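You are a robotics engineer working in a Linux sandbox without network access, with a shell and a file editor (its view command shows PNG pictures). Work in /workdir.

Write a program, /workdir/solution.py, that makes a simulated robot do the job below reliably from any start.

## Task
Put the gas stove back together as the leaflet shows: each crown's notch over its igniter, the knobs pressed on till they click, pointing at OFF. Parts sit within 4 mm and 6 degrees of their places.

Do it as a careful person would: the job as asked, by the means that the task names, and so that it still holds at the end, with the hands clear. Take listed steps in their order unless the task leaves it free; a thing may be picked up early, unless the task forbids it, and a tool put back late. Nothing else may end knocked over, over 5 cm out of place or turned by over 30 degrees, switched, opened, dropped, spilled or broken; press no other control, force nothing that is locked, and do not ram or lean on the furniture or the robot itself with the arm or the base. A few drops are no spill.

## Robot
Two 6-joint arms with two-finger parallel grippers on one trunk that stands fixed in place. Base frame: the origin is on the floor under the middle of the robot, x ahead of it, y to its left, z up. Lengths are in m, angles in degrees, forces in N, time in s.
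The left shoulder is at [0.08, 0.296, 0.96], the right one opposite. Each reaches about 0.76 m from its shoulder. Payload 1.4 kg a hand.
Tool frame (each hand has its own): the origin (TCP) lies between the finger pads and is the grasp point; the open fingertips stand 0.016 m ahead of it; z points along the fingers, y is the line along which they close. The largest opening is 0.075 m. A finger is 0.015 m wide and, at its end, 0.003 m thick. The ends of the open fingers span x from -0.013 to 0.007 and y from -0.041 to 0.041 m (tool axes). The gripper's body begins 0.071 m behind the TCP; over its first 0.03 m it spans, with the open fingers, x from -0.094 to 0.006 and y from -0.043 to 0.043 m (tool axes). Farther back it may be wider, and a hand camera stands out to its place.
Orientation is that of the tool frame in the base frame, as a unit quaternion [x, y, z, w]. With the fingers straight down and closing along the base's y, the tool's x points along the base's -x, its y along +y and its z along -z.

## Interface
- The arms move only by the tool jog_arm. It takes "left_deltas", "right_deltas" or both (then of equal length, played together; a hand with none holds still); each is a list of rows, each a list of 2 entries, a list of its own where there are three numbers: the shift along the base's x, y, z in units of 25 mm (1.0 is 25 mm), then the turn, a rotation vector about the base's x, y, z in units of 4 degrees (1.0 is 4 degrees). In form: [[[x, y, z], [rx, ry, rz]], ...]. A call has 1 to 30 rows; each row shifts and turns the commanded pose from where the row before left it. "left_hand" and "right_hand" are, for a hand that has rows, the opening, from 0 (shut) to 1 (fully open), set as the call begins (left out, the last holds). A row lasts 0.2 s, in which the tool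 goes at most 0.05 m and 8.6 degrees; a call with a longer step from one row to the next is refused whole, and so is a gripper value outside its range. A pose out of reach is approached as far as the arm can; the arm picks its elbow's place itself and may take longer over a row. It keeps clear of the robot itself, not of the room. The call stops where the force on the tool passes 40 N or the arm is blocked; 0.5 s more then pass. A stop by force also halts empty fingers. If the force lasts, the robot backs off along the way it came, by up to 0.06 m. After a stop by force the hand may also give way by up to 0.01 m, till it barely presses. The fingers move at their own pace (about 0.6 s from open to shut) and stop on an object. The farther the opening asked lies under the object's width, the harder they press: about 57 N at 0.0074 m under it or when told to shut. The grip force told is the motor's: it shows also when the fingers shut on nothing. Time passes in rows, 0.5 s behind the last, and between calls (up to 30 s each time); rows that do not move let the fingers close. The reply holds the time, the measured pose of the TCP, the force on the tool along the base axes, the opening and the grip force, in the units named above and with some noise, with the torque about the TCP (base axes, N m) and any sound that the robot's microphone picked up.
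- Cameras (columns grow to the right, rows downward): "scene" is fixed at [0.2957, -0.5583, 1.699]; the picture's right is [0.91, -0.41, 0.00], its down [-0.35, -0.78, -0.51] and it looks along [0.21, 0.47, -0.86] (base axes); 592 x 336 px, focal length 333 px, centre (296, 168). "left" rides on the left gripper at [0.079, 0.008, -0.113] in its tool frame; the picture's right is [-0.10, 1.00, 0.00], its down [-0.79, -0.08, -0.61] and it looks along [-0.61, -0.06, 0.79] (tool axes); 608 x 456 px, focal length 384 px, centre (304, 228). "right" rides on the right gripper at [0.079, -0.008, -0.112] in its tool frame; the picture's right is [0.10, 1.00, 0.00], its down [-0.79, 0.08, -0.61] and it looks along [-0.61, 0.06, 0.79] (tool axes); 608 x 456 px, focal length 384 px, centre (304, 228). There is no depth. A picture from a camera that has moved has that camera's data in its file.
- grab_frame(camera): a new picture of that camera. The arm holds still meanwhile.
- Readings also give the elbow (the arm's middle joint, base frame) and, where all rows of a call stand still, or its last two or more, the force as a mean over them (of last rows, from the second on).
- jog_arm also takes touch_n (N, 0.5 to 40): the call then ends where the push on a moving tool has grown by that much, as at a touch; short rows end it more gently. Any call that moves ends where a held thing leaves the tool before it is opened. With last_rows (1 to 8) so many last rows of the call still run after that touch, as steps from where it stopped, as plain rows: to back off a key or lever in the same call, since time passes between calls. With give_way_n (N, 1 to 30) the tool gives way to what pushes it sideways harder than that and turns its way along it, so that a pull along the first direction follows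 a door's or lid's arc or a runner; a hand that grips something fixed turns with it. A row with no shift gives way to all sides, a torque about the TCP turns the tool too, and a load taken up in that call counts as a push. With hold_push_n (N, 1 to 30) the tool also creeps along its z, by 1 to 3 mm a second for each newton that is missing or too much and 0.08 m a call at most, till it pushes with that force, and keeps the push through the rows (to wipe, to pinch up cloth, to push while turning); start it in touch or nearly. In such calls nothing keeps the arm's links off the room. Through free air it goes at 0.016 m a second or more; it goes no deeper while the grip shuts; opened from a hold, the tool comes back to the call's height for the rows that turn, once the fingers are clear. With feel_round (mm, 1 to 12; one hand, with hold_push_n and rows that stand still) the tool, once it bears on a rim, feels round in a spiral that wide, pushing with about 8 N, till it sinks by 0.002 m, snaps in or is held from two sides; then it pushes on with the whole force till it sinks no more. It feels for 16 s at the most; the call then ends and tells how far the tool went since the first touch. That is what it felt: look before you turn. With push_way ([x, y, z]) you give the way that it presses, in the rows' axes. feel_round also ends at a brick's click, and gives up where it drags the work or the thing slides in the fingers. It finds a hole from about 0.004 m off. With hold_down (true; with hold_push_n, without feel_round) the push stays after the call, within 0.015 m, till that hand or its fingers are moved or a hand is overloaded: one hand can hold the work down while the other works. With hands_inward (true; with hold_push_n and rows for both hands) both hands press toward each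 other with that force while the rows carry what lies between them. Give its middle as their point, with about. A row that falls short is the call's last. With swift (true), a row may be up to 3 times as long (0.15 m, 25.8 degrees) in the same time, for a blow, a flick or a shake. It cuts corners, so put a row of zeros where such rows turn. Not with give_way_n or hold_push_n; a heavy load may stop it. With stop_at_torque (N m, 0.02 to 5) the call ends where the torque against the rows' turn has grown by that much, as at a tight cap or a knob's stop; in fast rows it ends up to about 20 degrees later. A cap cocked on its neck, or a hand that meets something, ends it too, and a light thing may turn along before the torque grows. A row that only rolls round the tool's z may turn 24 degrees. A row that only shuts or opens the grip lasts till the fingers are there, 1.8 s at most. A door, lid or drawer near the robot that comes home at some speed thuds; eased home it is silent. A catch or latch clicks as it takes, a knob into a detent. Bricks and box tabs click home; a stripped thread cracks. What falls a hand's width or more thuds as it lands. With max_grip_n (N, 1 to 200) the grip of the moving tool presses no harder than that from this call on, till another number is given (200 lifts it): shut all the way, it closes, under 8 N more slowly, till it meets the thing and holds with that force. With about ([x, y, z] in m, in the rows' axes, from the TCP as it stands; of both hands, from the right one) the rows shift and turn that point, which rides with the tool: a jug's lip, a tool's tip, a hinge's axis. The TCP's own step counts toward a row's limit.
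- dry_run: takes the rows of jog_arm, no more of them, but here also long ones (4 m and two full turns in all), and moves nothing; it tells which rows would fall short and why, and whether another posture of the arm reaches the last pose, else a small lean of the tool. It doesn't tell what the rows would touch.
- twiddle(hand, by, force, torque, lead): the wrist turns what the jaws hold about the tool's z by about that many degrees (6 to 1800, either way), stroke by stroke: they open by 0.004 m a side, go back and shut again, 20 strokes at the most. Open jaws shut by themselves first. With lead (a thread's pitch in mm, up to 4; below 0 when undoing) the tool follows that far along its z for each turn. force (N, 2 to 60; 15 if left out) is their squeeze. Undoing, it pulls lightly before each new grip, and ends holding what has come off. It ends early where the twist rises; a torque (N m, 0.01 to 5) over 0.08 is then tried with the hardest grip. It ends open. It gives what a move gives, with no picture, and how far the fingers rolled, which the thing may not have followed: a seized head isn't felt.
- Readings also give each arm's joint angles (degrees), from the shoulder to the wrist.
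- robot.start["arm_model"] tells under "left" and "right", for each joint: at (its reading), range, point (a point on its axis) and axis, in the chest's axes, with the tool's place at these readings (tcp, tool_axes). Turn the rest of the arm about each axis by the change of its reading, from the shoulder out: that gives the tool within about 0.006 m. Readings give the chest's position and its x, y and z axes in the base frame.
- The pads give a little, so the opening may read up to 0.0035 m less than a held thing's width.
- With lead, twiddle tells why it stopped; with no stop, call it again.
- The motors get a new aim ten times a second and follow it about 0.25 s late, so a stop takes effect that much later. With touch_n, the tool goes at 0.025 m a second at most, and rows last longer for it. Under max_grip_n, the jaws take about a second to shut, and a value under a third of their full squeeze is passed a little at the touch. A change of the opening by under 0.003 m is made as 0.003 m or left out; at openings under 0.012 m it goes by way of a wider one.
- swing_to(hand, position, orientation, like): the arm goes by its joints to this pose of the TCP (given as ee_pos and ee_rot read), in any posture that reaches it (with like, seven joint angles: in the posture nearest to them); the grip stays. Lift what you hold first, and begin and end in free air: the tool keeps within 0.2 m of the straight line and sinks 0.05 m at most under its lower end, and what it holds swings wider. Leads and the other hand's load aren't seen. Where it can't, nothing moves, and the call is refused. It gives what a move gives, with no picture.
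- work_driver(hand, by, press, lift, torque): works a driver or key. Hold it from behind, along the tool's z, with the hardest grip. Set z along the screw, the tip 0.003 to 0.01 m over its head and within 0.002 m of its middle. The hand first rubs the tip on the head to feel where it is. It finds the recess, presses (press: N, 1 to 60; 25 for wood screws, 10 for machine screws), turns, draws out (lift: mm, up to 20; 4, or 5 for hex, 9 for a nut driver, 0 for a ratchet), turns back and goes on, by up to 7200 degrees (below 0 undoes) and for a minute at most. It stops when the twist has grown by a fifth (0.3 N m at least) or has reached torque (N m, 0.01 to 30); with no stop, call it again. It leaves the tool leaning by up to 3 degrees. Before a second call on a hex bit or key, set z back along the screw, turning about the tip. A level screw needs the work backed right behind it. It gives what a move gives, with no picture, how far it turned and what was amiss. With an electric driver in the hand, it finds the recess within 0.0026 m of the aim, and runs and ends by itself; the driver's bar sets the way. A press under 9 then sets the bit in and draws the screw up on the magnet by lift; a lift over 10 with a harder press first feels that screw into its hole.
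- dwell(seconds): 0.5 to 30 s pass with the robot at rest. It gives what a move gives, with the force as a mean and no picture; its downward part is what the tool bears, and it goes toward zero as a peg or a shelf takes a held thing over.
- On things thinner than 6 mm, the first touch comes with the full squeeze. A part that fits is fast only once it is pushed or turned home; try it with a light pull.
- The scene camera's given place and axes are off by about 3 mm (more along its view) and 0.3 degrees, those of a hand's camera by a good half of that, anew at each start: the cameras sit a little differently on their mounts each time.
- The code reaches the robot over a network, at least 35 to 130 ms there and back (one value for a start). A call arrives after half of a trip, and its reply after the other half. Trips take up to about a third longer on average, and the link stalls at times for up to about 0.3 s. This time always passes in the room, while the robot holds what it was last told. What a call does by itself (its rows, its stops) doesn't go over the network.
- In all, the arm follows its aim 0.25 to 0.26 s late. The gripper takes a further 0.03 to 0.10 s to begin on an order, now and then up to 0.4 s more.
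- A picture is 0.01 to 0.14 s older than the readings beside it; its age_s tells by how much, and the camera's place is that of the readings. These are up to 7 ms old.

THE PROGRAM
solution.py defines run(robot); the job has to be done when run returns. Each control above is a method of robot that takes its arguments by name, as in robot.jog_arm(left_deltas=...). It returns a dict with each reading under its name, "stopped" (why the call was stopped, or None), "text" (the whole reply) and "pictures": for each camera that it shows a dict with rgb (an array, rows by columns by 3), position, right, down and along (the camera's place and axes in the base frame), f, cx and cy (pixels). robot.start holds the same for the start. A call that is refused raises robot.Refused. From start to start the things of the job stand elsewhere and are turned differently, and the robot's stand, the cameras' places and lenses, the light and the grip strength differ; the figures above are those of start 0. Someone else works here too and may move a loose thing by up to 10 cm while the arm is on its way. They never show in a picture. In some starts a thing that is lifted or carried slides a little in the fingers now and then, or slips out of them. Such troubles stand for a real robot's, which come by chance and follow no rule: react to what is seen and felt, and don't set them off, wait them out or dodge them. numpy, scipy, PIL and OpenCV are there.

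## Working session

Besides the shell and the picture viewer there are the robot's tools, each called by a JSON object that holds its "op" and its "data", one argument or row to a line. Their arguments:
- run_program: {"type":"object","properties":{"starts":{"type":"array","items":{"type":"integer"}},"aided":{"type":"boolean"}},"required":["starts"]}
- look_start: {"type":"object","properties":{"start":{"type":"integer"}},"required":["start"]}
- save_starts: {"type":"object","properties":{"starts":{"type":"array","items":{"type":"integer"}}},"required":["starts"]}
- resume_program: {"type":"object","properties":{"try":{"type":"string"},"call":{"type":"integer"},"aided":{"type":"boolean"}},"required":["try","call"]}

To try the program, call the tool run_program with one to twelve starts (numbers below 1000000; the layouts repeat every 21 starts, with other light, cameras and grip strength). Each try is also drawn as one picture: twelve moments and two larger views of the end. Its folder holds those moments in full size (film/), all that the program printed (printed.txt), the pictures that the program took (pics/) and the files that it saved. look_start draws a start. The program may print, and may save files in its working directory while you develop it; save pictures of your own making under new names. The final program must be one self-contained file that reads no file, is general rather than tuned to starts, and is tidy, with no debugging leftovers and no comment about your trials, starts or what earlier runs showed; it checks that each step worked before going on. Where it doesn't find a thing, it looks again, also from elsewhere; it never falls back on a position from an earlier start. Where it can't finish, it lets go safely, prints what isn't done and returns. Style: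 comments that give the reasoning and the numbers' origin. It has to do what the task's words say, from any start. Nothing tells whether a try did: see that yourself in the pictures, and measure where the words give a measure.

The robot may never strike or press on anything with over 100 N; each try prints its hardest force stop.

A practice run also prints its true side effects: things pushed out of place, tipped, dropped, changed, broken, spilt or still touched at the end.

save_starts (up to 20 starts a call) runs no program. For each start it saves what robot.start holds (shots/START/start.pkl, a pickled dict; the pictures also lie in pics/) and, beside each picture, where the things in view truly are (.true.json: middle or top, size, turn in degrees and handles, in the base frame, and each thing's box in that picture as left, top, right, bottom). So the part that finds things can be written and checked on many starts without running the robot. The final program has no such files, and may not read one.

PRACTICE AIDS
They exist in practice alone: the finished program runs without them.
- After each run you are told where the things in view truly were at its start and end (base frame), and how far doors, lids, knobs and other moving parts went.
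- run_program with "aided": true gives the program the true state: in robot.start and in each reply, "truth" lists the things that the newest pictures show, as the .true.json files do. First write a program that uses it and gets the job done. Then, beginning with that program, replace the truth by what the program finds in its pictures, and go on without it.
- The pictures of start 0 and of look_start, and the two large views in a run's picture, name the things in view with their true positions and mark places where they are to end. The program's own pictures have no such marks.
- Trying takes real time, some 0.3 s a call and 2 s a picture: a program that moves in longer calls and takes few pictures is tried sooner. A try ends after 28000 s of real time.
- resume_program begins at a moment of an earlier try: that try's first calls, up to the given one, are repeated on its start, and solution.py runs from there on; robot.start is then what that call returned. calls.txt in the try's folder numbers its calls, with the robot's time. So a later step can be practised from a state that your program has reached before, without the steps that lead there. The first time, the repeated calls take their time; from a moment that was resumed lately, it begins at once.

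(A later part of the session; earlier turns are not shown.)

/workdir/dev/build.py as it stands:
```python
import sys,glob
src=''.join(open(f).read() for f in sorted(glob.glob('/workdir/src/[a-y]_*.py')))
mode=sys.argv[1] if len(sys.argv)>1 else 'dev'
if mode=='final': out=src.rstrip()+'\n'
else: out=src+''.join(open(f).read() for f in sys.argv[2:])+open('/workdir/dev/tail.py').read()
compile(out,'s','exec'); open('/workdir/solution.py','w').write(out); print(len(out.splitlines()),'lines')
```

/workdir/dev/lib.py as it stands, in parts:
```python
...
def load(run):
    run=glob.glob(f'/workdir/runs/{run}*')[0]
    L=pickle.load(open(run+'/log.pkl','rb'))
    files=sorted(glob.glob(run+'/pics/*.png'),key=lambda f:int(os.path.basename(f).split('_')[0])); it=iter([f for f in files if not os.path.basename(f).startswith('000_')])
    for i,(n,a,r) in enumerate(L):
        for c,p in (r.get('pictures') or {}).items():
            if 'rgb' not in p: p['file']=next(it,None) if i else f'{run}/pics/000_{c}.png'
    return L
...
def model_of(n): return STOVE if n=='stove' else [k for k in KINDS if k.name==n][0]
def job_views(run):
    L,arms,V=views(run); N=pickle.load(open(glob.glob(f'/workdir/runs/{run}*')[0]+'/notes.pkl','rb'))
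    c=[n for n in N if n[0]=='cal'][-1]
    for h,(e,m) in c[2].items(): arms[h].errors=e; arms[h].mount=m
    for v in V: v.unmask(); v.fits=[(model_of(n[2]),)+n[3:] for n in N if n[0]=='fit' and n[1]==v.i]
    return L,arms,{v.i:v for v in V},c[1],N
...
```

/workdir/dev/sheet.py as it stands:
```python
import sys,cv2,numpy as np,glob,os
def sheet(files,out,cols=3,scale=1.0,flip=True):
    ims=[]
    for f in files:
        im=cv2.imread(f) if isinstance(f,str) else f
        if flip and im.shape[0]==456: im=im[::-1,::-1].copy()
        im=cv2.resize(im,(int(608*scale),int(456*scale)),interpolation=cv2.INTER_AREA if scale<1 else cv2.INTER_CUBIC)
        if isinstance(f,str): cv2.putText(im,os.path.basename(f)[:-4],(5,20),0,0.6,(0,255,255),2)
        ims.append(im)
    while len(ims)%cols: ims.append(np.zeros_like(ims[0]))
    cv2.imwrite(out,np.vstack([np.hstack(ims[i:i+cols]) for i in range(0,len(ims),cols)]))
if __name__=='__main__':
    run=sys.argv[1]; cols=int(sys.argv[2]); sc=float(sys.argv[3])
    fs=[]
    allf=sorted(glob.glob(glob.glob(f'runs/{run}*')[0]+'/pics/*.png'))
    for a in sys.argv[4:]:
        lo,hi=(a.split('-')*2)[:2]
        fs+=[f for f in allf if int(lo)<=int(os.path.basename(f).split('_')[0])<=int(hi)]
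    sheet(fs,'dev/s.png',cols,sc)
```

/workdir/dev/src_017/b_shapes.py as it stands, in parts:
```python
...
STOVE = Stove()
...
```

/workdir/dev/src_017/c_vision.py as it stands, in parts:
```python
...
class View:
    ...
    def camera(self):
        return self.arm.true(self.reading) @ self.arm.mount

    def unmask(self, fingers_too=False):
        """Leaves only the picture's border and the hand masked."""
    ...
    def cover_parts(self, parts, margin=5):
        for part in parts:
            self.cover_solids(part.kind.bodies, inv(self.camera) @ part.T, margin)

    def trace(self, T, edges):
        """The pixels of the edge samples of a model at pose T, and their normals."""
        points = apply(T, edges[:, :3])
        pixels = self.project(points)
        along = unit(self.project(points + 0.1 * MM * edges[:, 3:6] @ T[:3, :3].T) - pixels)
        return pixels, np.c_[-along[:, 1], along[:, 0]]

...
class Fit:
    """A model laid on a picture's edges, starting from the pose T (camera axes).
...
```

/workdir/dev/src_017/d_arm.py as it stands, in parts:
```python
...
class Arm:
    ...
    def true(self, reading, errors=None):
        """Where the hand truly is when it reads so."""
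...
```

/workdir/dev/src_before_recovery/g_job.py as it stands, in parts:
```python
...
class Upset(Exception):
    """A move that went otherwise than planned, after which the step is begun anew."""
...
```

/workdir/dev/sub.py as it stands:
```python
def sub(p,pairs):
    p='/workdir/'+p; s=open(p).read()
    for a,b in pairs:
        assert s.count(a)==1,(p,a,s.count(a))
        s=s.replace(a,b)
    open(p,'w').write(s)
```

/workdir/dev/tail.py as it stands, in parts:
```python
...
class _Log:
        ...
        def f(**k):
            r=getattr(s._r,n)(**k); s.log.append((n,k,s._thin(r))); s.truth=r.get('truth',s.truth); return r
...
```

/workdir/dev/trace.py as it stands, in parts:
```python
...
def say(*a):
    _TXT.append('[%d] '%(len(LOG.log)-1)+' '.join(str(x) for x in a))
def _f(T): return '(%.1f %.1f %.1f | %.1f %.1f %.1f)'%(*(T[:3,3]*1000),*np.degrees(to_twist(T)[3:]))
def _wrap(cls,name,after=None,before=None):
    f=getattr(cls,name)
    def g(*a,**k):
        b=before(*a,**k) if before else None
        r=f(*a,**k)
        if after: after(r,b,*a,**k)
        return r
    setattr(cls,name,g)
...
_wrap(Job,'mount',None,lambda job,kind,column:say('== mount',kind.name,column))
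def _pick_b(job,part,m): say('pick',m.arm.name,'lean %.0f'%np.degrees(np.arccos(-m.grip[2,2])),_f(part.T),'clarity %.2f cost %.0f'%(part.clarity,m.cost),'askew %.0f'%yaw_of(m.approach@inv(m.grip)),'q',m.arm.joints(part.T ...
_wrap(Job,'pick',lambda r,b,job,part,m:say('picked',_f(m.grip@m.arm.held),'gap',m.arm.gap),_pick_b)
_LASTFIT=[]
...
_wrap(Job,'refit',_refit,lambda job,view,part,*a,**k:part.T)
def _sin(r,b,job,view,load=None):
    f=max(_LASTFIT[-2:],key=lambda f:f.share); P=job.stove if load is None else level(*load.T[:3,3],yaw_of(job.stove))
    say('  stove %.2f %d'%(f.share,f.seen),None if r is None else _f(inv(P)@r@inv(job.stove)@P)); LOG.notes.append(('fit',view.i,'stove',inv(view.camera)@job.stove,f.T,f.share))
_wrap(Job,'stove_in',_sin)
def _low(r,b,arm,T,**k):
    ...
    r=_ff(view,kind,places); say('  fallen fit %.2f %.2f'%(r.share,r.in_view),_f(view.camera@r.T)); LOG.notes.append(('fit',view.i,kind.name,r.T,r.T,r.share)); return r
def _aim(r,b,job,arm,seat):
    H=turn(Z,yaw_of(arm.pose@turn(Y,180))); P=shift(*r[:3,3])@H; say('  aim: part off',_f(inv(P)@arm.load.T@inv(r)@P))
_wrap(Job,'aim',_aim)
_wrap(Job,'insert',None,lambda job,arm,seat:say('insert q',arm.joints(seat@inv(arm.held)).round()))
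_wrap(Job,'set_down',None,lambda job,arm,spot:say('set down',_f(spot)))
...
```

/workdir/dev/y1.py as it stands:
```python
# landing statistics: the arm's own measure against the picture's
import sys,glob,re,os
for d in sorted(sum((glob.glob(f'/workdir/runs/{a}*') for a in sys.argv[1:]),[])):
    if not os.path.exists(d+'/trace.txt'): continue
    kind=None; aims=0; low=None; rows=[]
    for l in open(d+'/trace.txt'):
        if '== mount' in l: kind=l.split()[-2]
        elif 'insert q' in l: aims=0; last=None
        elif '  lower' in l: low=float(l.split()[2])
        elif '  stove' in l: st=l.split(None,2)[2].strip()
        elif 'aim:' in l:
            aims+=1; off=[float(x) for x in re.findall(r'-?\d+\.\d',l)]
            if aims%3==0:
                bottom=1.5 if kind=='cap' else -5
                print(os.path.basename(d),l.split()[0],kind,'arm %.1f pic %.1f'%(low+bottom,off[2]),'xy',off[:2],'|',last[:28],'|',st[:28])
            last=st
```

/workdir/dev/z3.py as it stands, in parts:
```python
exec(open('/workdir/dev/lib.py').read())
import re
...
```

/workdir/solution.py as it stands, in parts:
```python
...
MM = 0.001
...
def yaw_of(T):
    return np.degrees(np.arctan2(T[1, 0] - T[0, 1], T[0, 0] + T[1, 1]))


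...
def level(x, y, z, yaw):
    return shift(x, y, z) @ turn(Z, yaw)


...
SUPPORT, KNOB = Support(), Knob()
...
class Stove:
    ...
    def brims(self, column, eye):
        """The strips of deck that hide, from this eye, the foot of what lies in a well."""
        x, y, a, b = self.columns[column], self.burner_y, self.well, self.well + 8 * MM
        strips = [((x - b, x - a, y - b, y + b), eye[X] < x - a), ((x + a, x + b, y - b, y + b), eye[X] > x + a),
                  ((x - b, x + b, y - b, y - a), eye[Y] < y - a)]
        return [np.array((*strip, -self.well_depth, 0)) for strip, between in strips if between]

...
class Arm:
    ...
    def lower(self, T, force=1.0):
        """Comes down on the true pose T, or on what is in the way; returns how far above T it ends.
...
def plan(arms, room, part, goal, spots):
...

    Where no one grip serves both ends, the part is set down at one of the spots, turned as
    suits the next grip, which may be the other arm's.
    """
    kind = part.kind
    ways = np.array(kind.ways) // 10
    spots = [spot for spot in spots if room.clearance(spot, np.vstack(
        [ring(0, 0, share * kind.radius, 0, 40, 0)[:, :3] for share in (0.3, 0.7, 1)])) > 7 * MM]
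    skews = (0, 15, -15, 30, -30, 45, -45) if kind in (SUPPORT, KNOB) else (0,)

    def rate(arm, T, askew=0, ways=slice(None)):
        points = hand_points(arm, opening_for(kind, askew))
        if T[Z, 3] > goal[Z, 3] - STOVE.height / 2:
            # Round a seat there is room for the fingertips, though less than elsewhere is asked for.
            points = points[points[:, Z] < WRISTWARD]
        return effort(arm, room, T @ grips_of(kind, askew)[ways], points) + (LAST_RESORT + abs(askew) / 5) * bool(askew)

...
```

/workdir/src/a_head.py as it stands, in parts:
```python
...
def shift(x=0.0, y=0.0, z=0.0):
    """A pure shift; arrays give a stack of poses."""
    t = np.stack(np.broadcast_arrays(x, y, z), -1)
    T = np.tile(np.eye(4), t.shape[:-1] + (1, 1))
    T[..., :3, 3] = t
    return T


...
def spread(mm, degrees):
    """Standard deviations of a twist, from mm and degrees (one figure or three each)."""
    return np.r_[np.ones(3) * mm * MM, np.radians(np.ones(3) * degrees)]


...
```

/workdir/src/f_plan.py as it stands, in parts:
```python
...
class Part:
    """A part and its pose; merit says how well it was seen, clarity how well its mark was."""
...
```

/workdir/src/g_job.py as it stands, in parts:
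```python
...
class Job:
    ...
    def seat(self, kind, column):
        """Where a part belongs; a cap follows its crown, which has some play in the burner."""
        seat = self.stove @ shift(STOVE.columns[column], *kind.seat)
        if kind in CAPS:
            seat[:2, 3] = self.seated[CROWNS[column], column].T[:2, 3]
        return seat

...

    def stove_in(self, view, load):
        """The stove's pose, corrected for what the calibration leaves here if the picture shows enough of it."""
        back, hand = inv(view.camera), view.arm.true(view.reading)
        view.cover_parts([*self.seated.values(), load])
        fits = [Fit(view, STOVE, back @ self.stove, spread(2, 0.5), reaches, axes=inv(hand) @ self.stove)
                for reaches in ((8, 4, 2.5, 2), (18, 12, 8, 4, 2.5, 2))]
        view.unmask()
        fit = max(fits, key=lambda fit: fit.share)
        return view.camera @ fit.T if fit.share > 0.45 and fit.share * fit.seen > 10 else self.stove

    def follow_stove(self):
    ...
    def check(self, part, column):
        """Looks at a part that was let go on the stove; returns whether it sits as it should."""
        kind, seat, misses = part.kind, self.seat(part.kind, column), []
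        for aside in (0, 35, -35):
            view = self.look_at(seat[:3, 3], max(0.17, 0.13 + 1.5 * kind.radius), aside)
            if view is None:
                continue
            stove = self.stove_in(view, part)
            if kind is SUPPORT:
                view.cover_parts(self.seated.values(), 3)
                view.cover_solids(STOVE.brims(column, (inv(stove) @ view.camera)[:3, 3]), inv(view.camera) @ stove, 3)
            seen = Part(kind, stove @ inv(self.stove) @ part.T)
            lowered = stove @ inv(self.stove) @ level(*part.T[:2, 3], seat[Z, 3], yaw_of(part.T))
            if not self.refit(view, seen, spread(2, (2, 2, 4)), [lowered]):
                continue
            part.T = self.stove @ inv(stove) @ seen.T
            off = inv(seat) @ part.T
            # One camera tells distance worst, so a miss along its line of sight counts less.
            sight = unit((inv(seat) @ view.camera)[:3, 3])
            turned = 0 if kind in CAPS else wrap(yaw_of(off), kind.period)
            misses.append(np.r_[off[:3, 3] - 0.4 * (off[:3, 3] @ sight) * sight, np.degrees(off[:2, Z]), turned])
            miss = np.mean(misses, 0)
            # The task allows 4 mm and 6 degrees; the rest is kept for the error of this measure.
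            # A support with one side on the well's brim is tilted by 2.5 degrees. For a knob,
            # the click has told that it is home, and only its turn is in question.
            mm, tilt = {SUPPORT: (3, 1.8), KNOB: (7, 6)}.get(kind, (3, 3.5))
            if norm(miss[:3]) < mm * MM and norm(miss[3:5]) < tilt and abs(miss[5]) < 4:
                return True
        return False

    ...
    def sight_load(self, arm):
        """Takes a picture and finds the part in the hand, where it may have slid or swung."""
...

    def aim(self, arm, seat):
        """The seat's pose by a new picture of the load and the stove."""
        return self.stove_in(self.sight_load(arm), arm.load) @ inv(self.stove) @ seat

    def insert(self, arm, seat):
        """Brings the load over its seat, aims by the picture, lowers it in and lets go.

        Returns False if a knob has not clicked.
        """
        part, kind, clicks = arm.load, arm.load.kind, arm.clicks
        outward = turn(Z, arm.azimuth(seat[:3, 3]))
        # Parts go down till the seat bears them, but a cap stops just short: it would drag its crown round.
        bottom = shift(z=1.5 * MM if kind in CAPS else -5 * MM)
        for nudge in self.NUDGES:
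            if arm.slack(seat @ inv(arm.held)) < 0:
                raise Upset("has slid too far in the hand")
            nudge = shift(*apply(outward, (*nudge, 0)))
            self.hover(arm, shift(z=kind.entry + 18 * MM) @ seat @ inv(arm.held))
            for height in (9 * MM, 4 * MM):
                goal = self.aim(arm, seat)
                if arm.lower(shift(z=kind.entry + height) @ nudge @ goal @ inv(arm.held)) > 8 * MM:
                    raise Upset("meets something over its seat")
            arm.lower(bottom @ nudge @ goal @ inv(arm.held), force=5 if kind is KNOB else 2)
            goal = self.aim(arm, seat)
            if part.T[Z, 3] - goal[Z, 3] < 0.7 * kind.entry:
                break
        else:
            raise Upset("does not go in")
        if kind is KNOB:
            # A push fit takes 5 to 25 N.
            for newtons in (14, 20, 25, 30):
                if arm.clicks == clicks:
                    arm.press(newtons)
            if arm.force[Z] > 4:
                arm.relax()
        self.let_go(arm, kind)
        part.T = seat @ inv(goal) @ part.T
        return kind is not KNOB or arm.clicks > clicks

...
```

```bash
cd /workdir; python3 dev/y1.py 017 018 019 > dev/y1.txt; python3 - <<'EOF'
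import re,numpy as np
R={}
for l in open('/workdir/dev/y1.txt'):
    w=l.split(); k=w[2]; a,p=float(w[4]),float(w[6]); R.setdefault(k,[]).append((a,p))
    if abs(a-p)>1.6: print(l.strip()[:150])
for k,v in R.items():
    v=np.array(v); print(k,len(v),'arm',np.histogram(v[:,0],np.arange(-5,15))[0],'\n    pic',np.histogram(v[:,1],np.arange(-5,15))[0])
EOF
```

```text
017_start0 [282] cap arm 6.6 pic 0.2 xy [-0.4, 0.8] | 0.70 117 (1.1 1.0 0.9 | 0.3  | 0.67 130 (1.6 0.9 0.3 | 0.3
017_start0 [335] cap arm 8.9 pic 1.8 xy [-2.2, -0.4] | 0.82 120 (-1.1 -0.2 0.3 | 0. | 0.77 125 (-1.1 0.1 0.8 | 0.2
017_start0 [382] cap arm 7.1 pic 0.3 xy [-0.0, 0.9] | 0.87 135 (-1.8 -1.1 2.1 | 0. | 0.82 139 (-0.2 -0.2 1.9 | 0.
017_start0 [636] support arm 0.4 pic 3.5 xy [-0.2, -0.4] | 0.85 40 (-0.9 0.6 2.7 | 0.4  | 0.95 19 None
017_start0 [661] support arm 0.3 pic 3.1 xy [-0.0, -2.0] | 0.72 40 (1.9 1.9 3.2 | 0.4 0 | 0.95 20 None
017_start0 [891] knob arm 0.0 pic 2.4 xy [0.2, 0.6] | 0.82 38 (-1.3 -0.4 2.7 | -0. | 0.86 22 None
017_start10 [271] cap arm 8.9 pic 2.6 xy [-0.9, 1.2] | 0.75 116 (0.0 0.1 1.0 | 0.2  | 0.75 120 (1.5 -0.6 0.8 | 0.2
017_start10 [322] cap arm 7.3 pic 0.4 xy [0.5, -0.4] | 0.70 126 (-1.7 0.1 0.1 | 0.3 | 0.63 139 (-1.7 0.5 0.3 | 0.2
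017_start10 [380] cap arm 6.7 pic 0.2 xy [-0.0, 1.2] | 0.76 133 (-2.7 -0.0 1.8 | 0. | 0.77 145 (-2.6 -0.0 1.5 | 0.
017_start10 [742] knob arm -0.8 pic 2.8 xy [1.5, -5.5] | 0.86 49 (-2.2 -1.1 4.3 | -0. | 0.60 43 (-7.6 -1.3 1.0 | -0.
017_start3 [338] cap arm 6.4 pic 0.6 xy [-1.7, 0.7] | 0.59 145 (-0.8 -1.5 0.8 | 0. | 0.64 135 (-0.7 -0.6 0.1 | 0.
017_start3 [388] cap arm 7.5 pic 1.3 xy [-2.2, -0.9] | 0.83 125 (1.1 0.6 0.8 | 0.3  | 0.80 128 (0.1 0.4 0.4 | 0.3
017_start3 [439] cap arm 8.0 pic 0.6 xy [-0.3, -0.5] | 0.89 142 (-0.0 0.4 0.9 | 0.3 | 0.81 148 (0.2 0.4 1.0 | 0.3
017_start3 [596] support arm 0.7 pic 2.5 xy [1.1, 2.9] | 0.79 43 (-1.8 1.5 2.3 | 0.3  | 1.00 21 None
017_start8 [246] cap arm 6.9 pic 0.3 xy [-1.5, 0.3] | 0.74 127 (-0.2 0.5 0.2 | 0.1 | 0.67 130 (0.9 0.2 0.1 | 0.1
017_start8 [297] cap arm 10.9 pic 5.6 xy [-1.2, -1.3] | 0.76 123 (1.8 0.0 0.2 | 0.3  | 0.71 126 (0.6 -0.5 -1.0 | 0.
017_start8 [314] cap arm 10.8 pic 2.8 xy [-0.4, -0.0] | 0.73 118 (-1.5 -0.6 0.3 | 0. | 0.70 124 (-1.1 -0.7 -0.6 | 0
017_start8 [354] cap arm 13.0 pic 6.9 xy [-1.1, 1.2] | 0.76 130 (-1.6 0.3 2.8 | 0.5 | 0.78 139 (-0.9 0.5 2.6 | 0.5
017_start8 [378] cap arm 12.8 pic 6.5 xy [-1.6, -1.2] | 0.77 129 (1.1 1.1 2.7 | 0.5  | 0.74 141 (-0.7 0.9 2.3 | 0.5
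017_start8 [403] cap arm 12.7 pic 6.5 xy [0.1, -1.6] | 0.72 131 (0.4 0.9 2.7 | 0.5  | 0.75 139 (-0.5 0.6 2.3 | 0.5
017_start8 [422] cap arm 7.5 pic 1.1 xy [-3.1, 0.2] | 0.75 133 (0.2 0.9 2.7 | 0.5  | 0.76 145 (-0.7 0.5 2.4 | 0.5
017_start8 [677] support arm 1.0 pic 5.5 xy [0.7, -1.2] | 0.68 41 (3.3 1.6 3.3 | 0.4 0 | 0.51 37 (2.4 -0.3 -1.2 | -0.
017_start8 [705] support arm -0.2 pic 5.0 xy [0.3, -1.4] | 0.81 36 (2.7 1.3 3.9 | 0.5 0 | 0.51 35 (2.2 -0.4 -1.3 | -0.
017_start8 [728] support arm -0.1 pic 3.3 xy [0.6, -3.5] | 0.79 34 (2.7 2.9 3.5 | 0.6 0 | 0.50 28 None
018_start13 [257] cap arm 7.0 pic 0.5 xy [-1.1, 1.0] | 0.63 112 (-0.4 0.5 0.0 | 0.2 | 0.60 124 (0.5 0.8 0.1 | 0.3
018_start13 [312] cap arm 8.9 pic 2.1 xy [-2.1, -0.3] | 0.76 143 (-0.8 -0.1 0.0 | 0. | 0.74 142 (-1.0 0.1 -0.0 | 0.
018_start13 [361] cap arm 6.6 pic 0.2 xy [-0.6, 0.6] | 0.82 129 (-1.5 -0.9 2.0 | 0. | 0.83 128 (-1.1 -0.5 2.4 | 0.
018_start15 [282] cap arm 7.3 pic 0.5 xy [-0.2, 0.9] | 0.71 128 (-0.7 0.3 -0.8 | 0. | 0.71 138 (-0.1 0.3 -0.9 | 0.
018_start15 [330] cap arm 10.6 pic 4.9 xy [-0.6, 0.5] | 0.81 138 (-2.9 0.1 1.0 | 0.3 | 0.84 135 (-1.9 0.1 0.7 | 0.3
018_start15 [350] cap arm 12.6 pic 6.7 xy [-2.5, -1.0] | 0.87 136 (-1.8 0.3 0.4 | 0.3 | 0.81 138 (-3.2 -0.1 0.8 | 0.
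018_start15 [371] cap arm 9.7 pic 4.9 xy [-2.2, -1.1] | 0.84 135 (-0.9 -0.5 1.9 | 0. | 0.82 141 (-1.8 0.2 0.7 | 0.3
018_start15 [397] cap arm 8.0 pic 1.6 xy [-1.0, 0.5] | 0.84 134 (-3.0 0.1 0.8 | 0.3 | 0.80 139 (-3.6 -0.7 0.4 | 0.
018_start15 [441] cap arm 8.8 pic 1.6 xy [0.1, 1.1] | 0.87 126 (-1.8 -0.9 2.7 | 0. | 0.82 129 (-1.0 -0.6 2.5 | 0.
018_start16 [239] cap arm 8.1 pic 1.5 xy [-2.3, -0.0] | 0.65 128 (2.3 0.1 1.0 | 0.3  | 0.65 127 (1.9 0.2 0.7 | 0.3
018_start16 [293] cap arm 8.2 pic 1.8 xy [-2.0, -1.5] | 0.78 122 (1.6 0.3 0.4 | 0.3  | 0.75 126 (-0.4 -0.1 0.2 | 0.
018_start16 [343] cap arm 6.1 pic 0.2 xy [-1.9, 0.3] | 0.77 135 (0.2 -0.2 0.9 | 0.3 | 0.77 155 (0.5 0.2 0.8 | 0.3
018_start19 [247] cap arm 7.2 pic 0.9 xy [-2.0, 1.0] | 0.72 147 (-1.0 -0.7 0.3 | 0. | 0.72 139 (0.0 -1.1 -0.4 | 0.
018_start19 [299] cap arm 7.1 pic 0.8 xy [-0.9, 0.1] | 0.84 115 (-0.9 -0.4 0.1 | 0. | 0.81 126 (-0.3 -0.3 -0.3 | 0
018_start19 [349] cap arm 7.4 pic 0.7 xy [1.2, 1.1] | 0.86 133 (-0.2 1.1 1.0 | 0.4 | 0.80 139 (0.7 1.2 1.2 | 0.2
018_start19 [743] knob arm 2.0 pic 4.7 xy [0.2, 0.3] | 0.86 28 (0.7 -0.6 2.9 | 0.1  | 0.37 27 (-0.0 0.0 0.0 | 0.0
018_start20 [281] cap arm 6.7 pic -0.0 xy [-0.9, -0.1] | 0.83 76 (-0.7 0.8 3.7 | 0.2  | 0.82 87 (-0.4 0.3 3.3 | 0.2
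018_start20 [326] cap arm 7.5 pic 0.9 xy [-1.2, 0.9] | 0.80 103 (-0.3 0.3 0.9 | 0.2 | 0.78 113 (1.0 0.5 0.8 | 0.3
018_start20 [376] cap arm 8.0 pic 1.3 xy [-0.8, 0.6] | 0.84 119 (-1.4 0.6 1.4 | 0.3 | 0.83 125 (-0.2 0.8 1.3 | 0.2
019_start15 [718] knob arm 0.2 pic 2.0 xy [-0.7, -0.3] | 0.74 31 (2.0 1.1 1.4 | 0.1 0 | 0.89 19 (1.2 1.5 -0.1 | 0.2
019_start22 [269] cap arm 6.3 pic -0.2 xy [-0.7, 0.1] | 0.66 114 (2.4 -0.1 -0.1 | 0. | 0.68 121 (2.0 0.0 0.1 | 0.2
019_start26 [622] knob arm 1.8 pic 4.0 xy [5.0, -3.6] | 0.76 46 (2.9 2.5 4.2 | 0.0 0 | 0.59 32 (-0.8 -0.8 2.2 | -0.
019_start29 [581] support arm 1.6 pic 5.7 xy [-0.3, -0.9] | 0.79 38 (3.9 1.7 4.4 | 0.5 0 | 0.62 29 (3.6 0.7 -0.4 | 0.0
019_start29 [598] support arm 0.6 pic 5.4 xy [0.4, -2.6] | 0.78 37 (2.0 0.8 4.1 | 0.4 0 | 0.37 51 (0.0 0.0 0.0 | 0.0 0
019_start29 [622] support arm 0.8 pic 4.1 xy [0.1, -1.1] | 0.70 44 (2.7 1.2 3.2 | 0.5 0 | 0.59 29 (1.7 -0.7 -0.5 | -0.
019_start29 [645] support arm 1.5 pic 4.6 xy [0.6, -0.1] | 0.71 48 (3.1 0.7 3.4 | 0.4 0 | 0.72 25 (2.4 -1.0 -0.1 | -0.
019_start29 [716] support arm 0.9 pic 3.9 xy [1.2, -1.3] | 0.66 38 (4.2 1.3 3.4 | -0.0  | 0.58 26 (3.2 -1.0 0.2 | -0.0
019_start29 [804] support arm 0.2 pic 4.5 xy [0.4, -1.3] | 0.74 39 (3.4 1.8 4.2 | 0.5 0 | 0.59 32 (2.4 -0.8 -0.5 | -0.
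019_start29 [824] support arm 0.7 pic 5.1 xy [0.5, -1.4] | 0.82 34 (2.8 1.6 4.1 | 0.5 0 | 0.56 32 (2.3 -0.7 -0.3 | -0.
019_start29 [850] support arm 1.6 pic 4.8 xy [-0.1, 0.7] | 0.70 44 (1.8 1.1 3.2 | 0.5 0 | 0.67 30 (1.8 -0.2 -0.7 | -0.
019_start29 [868] support arm 5.8 pic 9.4 xy [-0.2, -6.9] | 0.81 36 (4.2 1.2 3.8 | 0.5 0 | 0.32 50 (0.0 0.0 0.0 | 0.0 0
019_start29 [897] support arm 3.6 pic 7.9 xy [5.2, -2.3] | 0.66 50 (3.3 1.0 3.7 | 0.5 0 | 0.28 47 (0.0 0.0 0.0 | 0.0 0
crown 45 arm [ 0  0  0  0 11 17 11  4  1  1  0  0  0  0  0  0  0  0  0] 
    pic [ 0  0  0  0  5 20 11  7  1  1  0  0  0  0  0  0  0  0  0]
cap 57 arm [ 0  0  0  0  0  9  5  2  1  1  1  9 11 10  1  3  0  3  1] 
    pic [ 0  0  0  0  2 24 12  4  3  3  2  5  1  1  0  0  0  0  0]
support 74 arm [ 0  0  0  0  6 28 11  8  5  6  6  3  1  0  0  0  0  0  0] 
    pic [ 0  0  0  0  0 21  8  8 10 10 10  4  2  0  1  0  0  0  0]
knob 50 arm [ 0  0  0  0  1 18 13  8  5  2  0  2  0  0  0  0  0  1  0] 
    pic [ 0  0  0  0  0  3 20 12  7  4  1  2  0  0  0  0  0  0  1]
```

```bash
cd /workdir; cat > dev/y2.py <<'EOF'
exec(open('/workdir/dev/lib.py').read())
import re
def sfit(view,starts,prior,parts):
    back,hand=inv(view.camera),view.arm.true(view.reading)
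    view.cover_parts(parts)
    fits=[Fit(view,STOVE,back@prior,spread(2,0.5),r,back@s,inv(hand)@prior) for s in starts for r in ((8,4,2.5,2),(18,12,8,4,2.5,2))]
    view.unmask(); return max(fits,key=lambda f:f.share)
ok=lambda f:f.share>0.45 and f.share*f.seen>10
for run in sys.argv[1:]:
    L,arms,V,S,N=job_views(run); seated=[]; cur=None; n=0; st=[]
    for l in open(glob.glob(f'/workdir/runs/{run}*')[0]+'/trace.txt'):
        i=int(l[1:l.index(']')])
        if '== mount' in l:
            if cur: seated.append(cur)
            k=model_of(l.split('mount ')[1].rsplit(' ',1)[0]); cur=Part(k,S@shift(STOVE.columns[int(l.split()[-1])],*k.seat))
        elif 'insert q' in l: last=S; n=0
        elif 'aim:' in l:
            n+=1
            if n%3==0: continue
            v=V[i]; load=Part(cur.kind,v.camera@[f for f in v.fits if f[0] is cur.kind][-1][2])
            a=sfit(v,[S],S,seated+[load]); b=sfit(v,[last],last,seated+[load]); c=sfit(v,[last],S,seated+[load])
            off=lambda T:((inv(cur.T)@T@inv(S)@cur.T)[:3,3]*1000).round(1)
            A,B,C=[off(v.camera@f.T if ok(f) else d) for f,d in ((a,S),(b,last),(c,last))]
            st.append((a.share,b.share,c.share,norm(A-B),norm(A-C)))
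            if norm(A-B)>1.3 or norm(A-C)>1.3: print(run,i,cur.kind.name,n,'old %.2f %d'%(a.share,a.seen),A,'chain %.2f %d'%(b.share,b.seen),B,'start %.2f'%c.share,C)
            if ok(b): last=v.camera@b.T
    print(run,len(st),np.mean(st,0).round(3))
EOF
(python3 dev/y2.py 019_start29 017_start8 017_start0 019_start15 019_start22 > dev/y2a.txt &  python3 dev/y2.py 019_start23 019_start25 019_start26 017_start10 018_start19 > dev/y2b.txt; wait); cat dev/y2a.txt dev/y2b.txt
```

```text
019_start29 653 pan support 14 old 0.57 44 [0.8 1.1 3.8] chain 0.69 42 [5.4 1.1 3.9] start 0.61 [3.1 3.  3.2]
019_start29 671 pan support 16 old 0.76 41 [2.4 0.7 3.5] chain 0.63 46 [ 6.4 -0.2  3.9] start 0.76 [2.4 0.7 3.5]
019_start29 675 pan support 17 old 0.64 47 [2.8 2.8 3.8] chain 0.60 47 [4.5 0.4 4.7] start 0.66 [3.8 1.2 4.4]
019_start29 692 pan support 19 old 0.77 30 [2.  0.4 3.7] chain 0.83 30 [ 4.1 -0.1  4.5] start 0.81 [2.2 1.3 3.9]
019_start29 696 pan support 20 old 0.59 41 [3.4 2.9 2.8] chain 0.82 34 [4.8 0.6 4.1] start 0.70 [3.1 3.2 3.3]
019_start29 762 pan support 2 old 0.74 39 [3.  3.2 3.6] chain 0.82 38 [4.3 1.6 4.3] start 0.74 [3.  3.2 3.6]
019_start29 784 pan support 5 old 0.74 39 [2.8 3.  3.8] chain 0.78 37 [3.8 1.8 4.2] start 0.74 [2.8 3.  3.8]
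019_start29 806 pan support 7 old 0.66 59 [0.9 3.8 2.5] chain 0.74 53 [3.  0.4 4. ] start 0.71 [2.8 0.5 4. ]
019_start29 826 pan support 10 old 0.65 52 [2.5 1.5 3.4] chain 0.72 50 [3.3 0.2 4. ] start 0.72 [3.1 0.5 3.9]
019_start29 831 pan support 11 old 0.73 44 [1.8 1.1 3.2] chain 0.76 42 [ 2.7 -0.5  3.8] start 0.74 [1.9 1.1 3.2]
019_start29 856 pan support 14 old 0.68 38 [3.  3.1 3.2] chain 0.80 35 [4.2 0.7 4.2] start 0.73 [3.  3.1 3.3]
019_start29 870 pan support 16 old 0.60 50 [1.9 0.7 3.8] chain 0.71 48 [ 2.2 -0.7  4.6] start 0.65 [ 2.4 -0.   4.2]
019_start29 880 pan support 17 old 0.63 49 [3.2 1.3 3.7] chain 0.70 47 [ 3.8 -0.1  4.1] start 0.74 [3.6 0.7 3.9]
019_start29 899 pan support 19 old 0.34 35 [0. 0. 0.] chain 0.88 17 [ 3.5 -0.1  4.9] start 0.67 [2.4 2.2 4. ]
019_start29 906 pan support 20 old 0.75 32 [2.4 1.  4. ] chain 0.77 31 [ 2.9 -0.5  4.6] start 0.78 [2.5 0.9 3.9]
019_start29 1148 knob 2 old 0.76 25 [0.4 0.8 2. ] chain 0.79 24 [ 0.8 -1.   3.9] start 0.78 [0.4 0.6 2.2]
019_start29 54 [0.728 0.763 0.747 0.998 0.363]
019_start23 746 knob 2 old 0.88 33 [0.2 0.5 1.5] chain 0.86 29 [ 0.5 -1.3  2.4] start 0.88 [0.2 0.5 1.5]
019_start23 28 [0.774 0.775 0.774 0.107 0.004]Traceback (most recent call last):
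  File "/workdir/dev/y2.py", line 10, in <module>
    L,arms,V,S,N=job_views(run); seated=[]; cur=None; n=0; st=[]
                 ~~~~~~~~~^^^^^
  File "<string>", line 106, in job_views
  File "<string>", line 21, in views
TypeError: 'Part' object is not callable
Traceback (most recent call last):
  File "/workdir/dev/y2.py", line 10, in <module>
    L,arms,V,S,N=job_views(run); seated=[]; cur=None; n=0; st=[]
                 ~~~~~~~~~^^^^^
  File "<string>", line 106, in job_views
  File "<string>", line 21, in views
TypeError: 'Part' object is not callable
```

```bash
cd /workdir; sed -i 's/load=Part/held=Part/; s/seated+\[load\]/seated+[held]/g' dev/y2.py; (python3 dev/y2.py 017_start8 017_start0 019_start15 019_start22 018_start20 > dev/y2a.txt &  python3 dev/y2.py 019_start25 019_start26 017_start10 018_start19 017_start3 > dev/y2b.txt; wait); cat dev/y2a.txt dev/y2b.txt
```

```text
017_start8 52 [0.771 0.776 0.772 0.114 0.008]
017_start0 873 knob 2 old 0.85 33 [-1.1  1.6  1.2] chain 0.85 33 [-1.3 -0.6  2.8] start 0.79 [-1.1  0.5  1.9]
017_start0 26 [0.789 0.79  0.786 0.179 0.05 ]
019_start15 24 [0.803 0.806 0.805 0.087 0.045]
019_start22 28 [0.769 0.775 0.77  0.124 0.   ]
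018_start20 24 [0.83  0.831 0.83  0.055 0.   ]
019_start25 26 [0.793 0.792 0.793 0.077 0.   ]
019_start26 587 knob 2 old 0.49 45 [-0.7 -3.4  2. ] chain 0.84 49 [1.6 2.6 4.1] start 0.84 [1.6 2.5 4.1]
019_start26 602 knob 4 old 0.47 51 [-2.1  0.7 -1.1] chain 0.90 48 [3.2 3.4 3.8] start 0.88 [3.2 2.9 4.1]
019_start26 28 [0.758 0.788 0.785 0.603 0.515]
017_start10 38 [0.788 0.787 0.787 0.09  0.   ]
018_start19 28 [0.828 0.826 0.828 0.093 0.007]
017_start3 24 [0.812 0.811 0.813 0.055 0.021]
```

```bash
cd /workdir; cp -r src dev/src_019; python3 - <<'EOF'
exec(open('/workdir/dev/sub.py').read())
sub('src/g_job.py',[
('''    def stove_in(self, view, load):
        """The stove's pose, corrected for what the calibration leaves here if the picture shows enough of it."""
        back, hand = inv(view.camera), view.arm.true(view.reading)
        view.cover_parts([*self.seated.values(), load])
        fits = [Fit(view, STOVE, back @ self.stove, spread(2, 0.5), reaches, axes=inv(hand) @ self.stove)
                for reaches in ((8, 4, 2.5, 2), (18, 12, 8, 4, 2.5, 2))]
        view.unmask()
        fit = max(fits, key=lambda fit: fit.share)
        return view.camera @ fit.T if fit.share > 0.45 and fit.share * fit.seen > 10 else self.stove
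''','''    def correction(self, view, load, last=np.eye(4)):
        """The motion from the calibrated stove to the one in this picture; the last one if it shows too little."""
        back, hand = inv(view.camera), view.arm.true(view.reading)
        view.cover_parts([*self.seated.values(), load])
        fits = [Fit(view, STOVE, back @ self.stove, spread(2, 0.5), reaches, back @ start, inv(hand) @ self.stove)
                for start in (self.stove, last @ self.stove) for reaches in ((8, 4, 2.5, 2), (18, 12, 8, 4, 2.5, 2))]
        view.unmask()
        fit = max(fits, key=lambda fit: fit.share)
        return view.camera @ fit.T @ inv(self.stove) if fit.share > 0.45 and fit.share * fit.seen > 10 else last
'''),
('''            stove = self.stove_in(view, part)
            if kind is SUPPORT:
                view.cover_parts''','''            fix = self.correction(view, part)
            if kind is SUPPORT:
                stove = inv(view.camera) @ fix @ self.stove
                view.cover_parts'''),
('''STOVE.brims(column, (inv(stove) @ view.camera)[:3, 3]), inv(view.camera) @ stove, 3)
            seen = Part(kind, stove @ inv(self.stove) @ part.T)
            lowered = stove @ inv(self.stove) @ level(''','''STOVE.brims(column, inv(stove)[:3, 3]), stove, 3)
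            seen = Part(kind, fix @ part.T)
            lowered = fix @ level('''),
('part.T = self.stove @ inv(stove) @ seen.T','part.T = inv(fix) @ seen.T'),
('''    def aim(self, arm, seat):
        """The seat's pose by a new picture of the load and the stove."""
        return self.stove_in(self.sight_load(arm), arm.load) @ inv(self.stove) @ seat

''',''),
('''        part, kind, clicks = arm.load, arm.load.kind, arm.clicks
''','''        part, kind, clicks, fix = arm.load, arm.load.kind, arm.clicks, np.eye(4)
'''),
('''                goal = self.aim(arm, seat)
                if arm.lower(shift(z=kind.entry + height) @ nudge @ goal @ inv(arm.held)) > 8 * MM:
                    raise Upset("meets something over its seat")
            arm.lower(bottom @ nudge @ goal @ inv(arm.held), force=5 if kind is KNOB else 2)
            goal = self.aim(arm, seat)
            if part.T[Z, 3] - goal[Z, 3] < 0.7 * kind.entry:
''','''                fix = self.correction(self.sight_load(arm), part, fix)
                goal = nudge @ fix @ seat @ inv(arm.held)
                if arm.lower(shift(z=kind.entry + height) @ goal) > 8 * MM:
                    raise Upset("meets something over its seat")
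            arm.lower(bottom @ goal, force=5 if kind is KNOB else 2)
            # This low the part hides most of the stove, so only the part is sighted anew.
            self.sight_load(arm)
            if (inv(fix) @ part.T)[Z, 3] - seat[Z, 3] < 0.7 * kind.entry:
'''),
('part.T = seat @ inv(goal) @ part.T','part.T = inv(fix) @ part.T'),
])
sub('dev/trace.py',[
('''def _sin(r,b,job,view,load=None):
    f=max(_LASTFIT[-2:],key=lambda f:f.share); P=job.stove if load is None else level(*load.T[:3,3],yaw_of(job.stove))
    say('  stove %.2f %d'%(f.share,f.seen),None if r is None else _f(inv(P)@r@inv(job.stove)@P)); LOG.notes.append(('fit',view.i,'stove',inv(view.camera)@job.stove,f.T,f.share))
_wrap(Job,'stove_in',_sin)''','''_INS={}
def _sin(r,b,job,view,load,last=None):
    f=max(_LASTFIT[-4:],key=lambda f:f.share); P=level(*load.T[:3,3],yaw_of(job.stove))
    say('  stove %.2f %d'%(f.share,f.seen),_f(inv(P)@r@P)); LOG.notes.append(('fit',view.i,'stove',inv(view.camera)@job.stove,f.T,f.share))
    if last is not None: _INS['fix']=r; _INS['n']+=1; _aim(view.arm)
_wrap(Job,'correction',_sin)
def _sl(r,b,job,arm):
    if _INS.get('n')==2: _INS['n']=0; _aim(arm)
_wrap(Job,'sight_load',_sl)'''),
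('''def _aim(r,b,job,arm,seat):
    H=''','''def _aim(arm):
    r=_INS['fix']@_INS['seat']; H='''),
("_wrap(Job,'aim',_aim)\n",""),
("lambda job,arm,seat:say('insert q',","lambda job,arm,seat:_INS.update(n=0,seat=seat) or say('insert q',"),
("def _pick_b(job,part,m): say(","def _pick_b(job,part,m): _INS['n']=0; say("),
])
EOF
cat > dev/askew.py <<'EOF'

# ---- dev: only supports and knobs, always askew
_SK=iter([(30,-30),(45,-45),(15,-15),(45,-45),(30,-30),(15,-15)]*5); _CUR=[None]
import inspect as _ins
_grips0=grips_of
_effort0=effort
_plan0=plan
def _mount_b(job,kind,column): _CUR[0]=next(_SK) if kind in (SUPPORT,KNOB) else None
_mount0=Job.mount
def _mount(job,kind,column):
    if kind in (SUPPORT,KNOB):
        _CUR[0]=next(_SK); _mount0(job,kind,column)
Job.mount=_mount
_pick0=Job.pick
def _pick(job,part,m):
    _CUR[0]=None
    return _pick0(job,part,m)
Job.pick=_pick
EOF
python3 dev/build.py dev dev/askew.py dev/trace.py
python3 - <<'EOF'
s=open('/workdir/solution.py').read()
a="skews = (0, 15, -15, 30, -30, 45, -45) if kind in (SUPPORT, KNOB) else (0,)"
assert a in s
s=s.replace(a,"skews = _CUR[0] or (0, 15, -15, 30, -30, 45, -45)")
open('/workdir/solution.py','w').write(s)
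EOF
```

```text
1657 lines
```

{"op": "run_program", "data": {
  "starts": [8,15]
}}

```text
start 8: the program ran to its end; ended at 1073 s after 551 calls; force stops 0; side effects: none; picture: runs/020_start8/film.png
truly, at the start (base frame, m): gas stove middle [0.656, -0.064, 0.776], turned -90.0 degrees; large burner crown middle [0.42, 0.053, 0.751], turned -119.0 degrees; large burner cap middle [0.459, -0.125, 0.746], turned -20.0 degrees; square pan support middle [0.676, 0.29, 0.762], turned 54.0 degrees; small burner crown middle [0.511, -0.525, 0.751], turned -108.0 degrees; small burner cap middle [0.454, -0.445, 0.746], turned 63.0 degrees; square pan support middle [0.497, 0.249, 0.762], turned 67.0 degrees; medium burner crown middle [0.506, -0.321, 0.751], turned -108.0 degrees; medium burner cap middle [0.451, -0.216, 0.746], turned -90.0 degrees; square pan support middle [0.65, -0.516, 0.762], turned -157.0 degrees; control knob middle [0.424, 0.138, 0.751], turned 94.0 degrees; control knob middle [0.431, -0.359, 0.751], turned 87.0 degrees; control knob middle [0.526, 0.367, 0.751], turned 3.0 degrees
truly, at the end (base frame, m): gas stove middle [0.656, -0.064, 0.776], turned -90.0 degrees; large burner crown middle [0.42, 0.053, 0.751], turned -119.0 degrees; large burner cap middle [0.459, -0.125, 0.746], turned -20.0 degrees; square pan support middle [0.677, -0.065, 0.814], turned 0.0 degrees; small burner crown middle [0.511, -0.525, 0.751], turned -108.0 degrees; small burner cap middle [0.454, -0.445, 0.746], turned 63.0 degrees; square pan support middle [0.806, -0.055, 0.796], turned -56.0 degrees; medium burner crown middle [0.506, -0.321, 0.751], turned -108.0 degrees; medium burner cap middle [0.451, -0.216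, 0.746], turned -90.0 degrees; square pan support middle [0.677, -0.2, 0.814], turned -180.0 degrees; control knob middle [0.568, -0.199, 0.812], turned -89.0 degrees; control knob middle [0.567, 0.071, 0.812], turned -90.0 degrees; control knob middle [0.526, 0.367, 0.751], turned 3.0 degrees
The pan support was not gripped.
The pan support meets something over its seat.
Stopped: no knob was found. Not put on: small cap (middle), pan support (left), pan support (right), pan support (middle), knob (left), knob (right), knob (middle).

start 15: the program ran to its end; ended at 864 s after 448 calls; force stops 0; side effects: none; picture: runs/020_start15/film.png
truly, at the start (base frame, m): gas stove middle [0.618, -0.025, 0.776], turned -92.0 degrees; large burner crown middle [0.434, 0.107, 0.751], turned -76.0 degrees; large burner cap middle [0.414, -0.097, 0.746], turned 54.0 degrees; square pan support middle [0.707, 0.328, 0.762], turned -156.0 degrees; small burner crown middle [0.444, -0.433, 0.751], turned 106.0 degrees; small burner cap middle [0.371, -0.369, 0.746], turned 69.0 degrees; square pan support middle [0.45, 0.324, 0.762], turned -3.0 degrees; medium burner crown middle [0.526, -0.304, 0.751], turned 113.0 degrees; medium burner cap middle [0.386, -0.282, 0.746], turned 11.0 degrees; square pan support middle [0.679, -0.359, 0.762], turned 73.0 degrees; control knob middle [0.399, 0.212, 0.751], turned -42.0 degrees; control knob middle [0.396, -0.199, 0.751], turned -117.0 degrees; control knob middle [0.573, 0.359, 0.751], turned 67.0 degrees
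truly, at the end (base frame, m): gas stove middle [0.618, -0.025, 0.776], turned -92.0 degrees; large burner crown middle [0.434, 0.107, 0.751], turned -76.0 degrees; large burner cap middle [0.414, -0.097, 0.746], turned 54.0 degrees; square pan support middle [0.639, -0.024, 0.814], turned 178.0 degrees; small burner crown middle [0.444, -0.433, 0.751], turned 106.0 degrees; small burner cap middle [0.371, -0.369, 0.746], turned 69.0 degrees; square pan support middle [0.644, 0.109, 0.814], turned -2.0 degrees; medium burner crown middle [0.526, -0.304, 0.751], turned 113.0 degrees; medium burner cap middle [0.386, -0.282, 0.746], turned 11.0 degrees; square pan support middle [0.634, -0.161, 0.814], turned 88.0 degrees; control knob middle [0.534, 0.114, 0.812], turned -92.0 degrees; control knob middle [0.524, -0.156, 0.812], turned -91.0 degrees; control knob middle [0.529, -0.021, 0.812], turned -91.0 degrees
The stove is put together.
```

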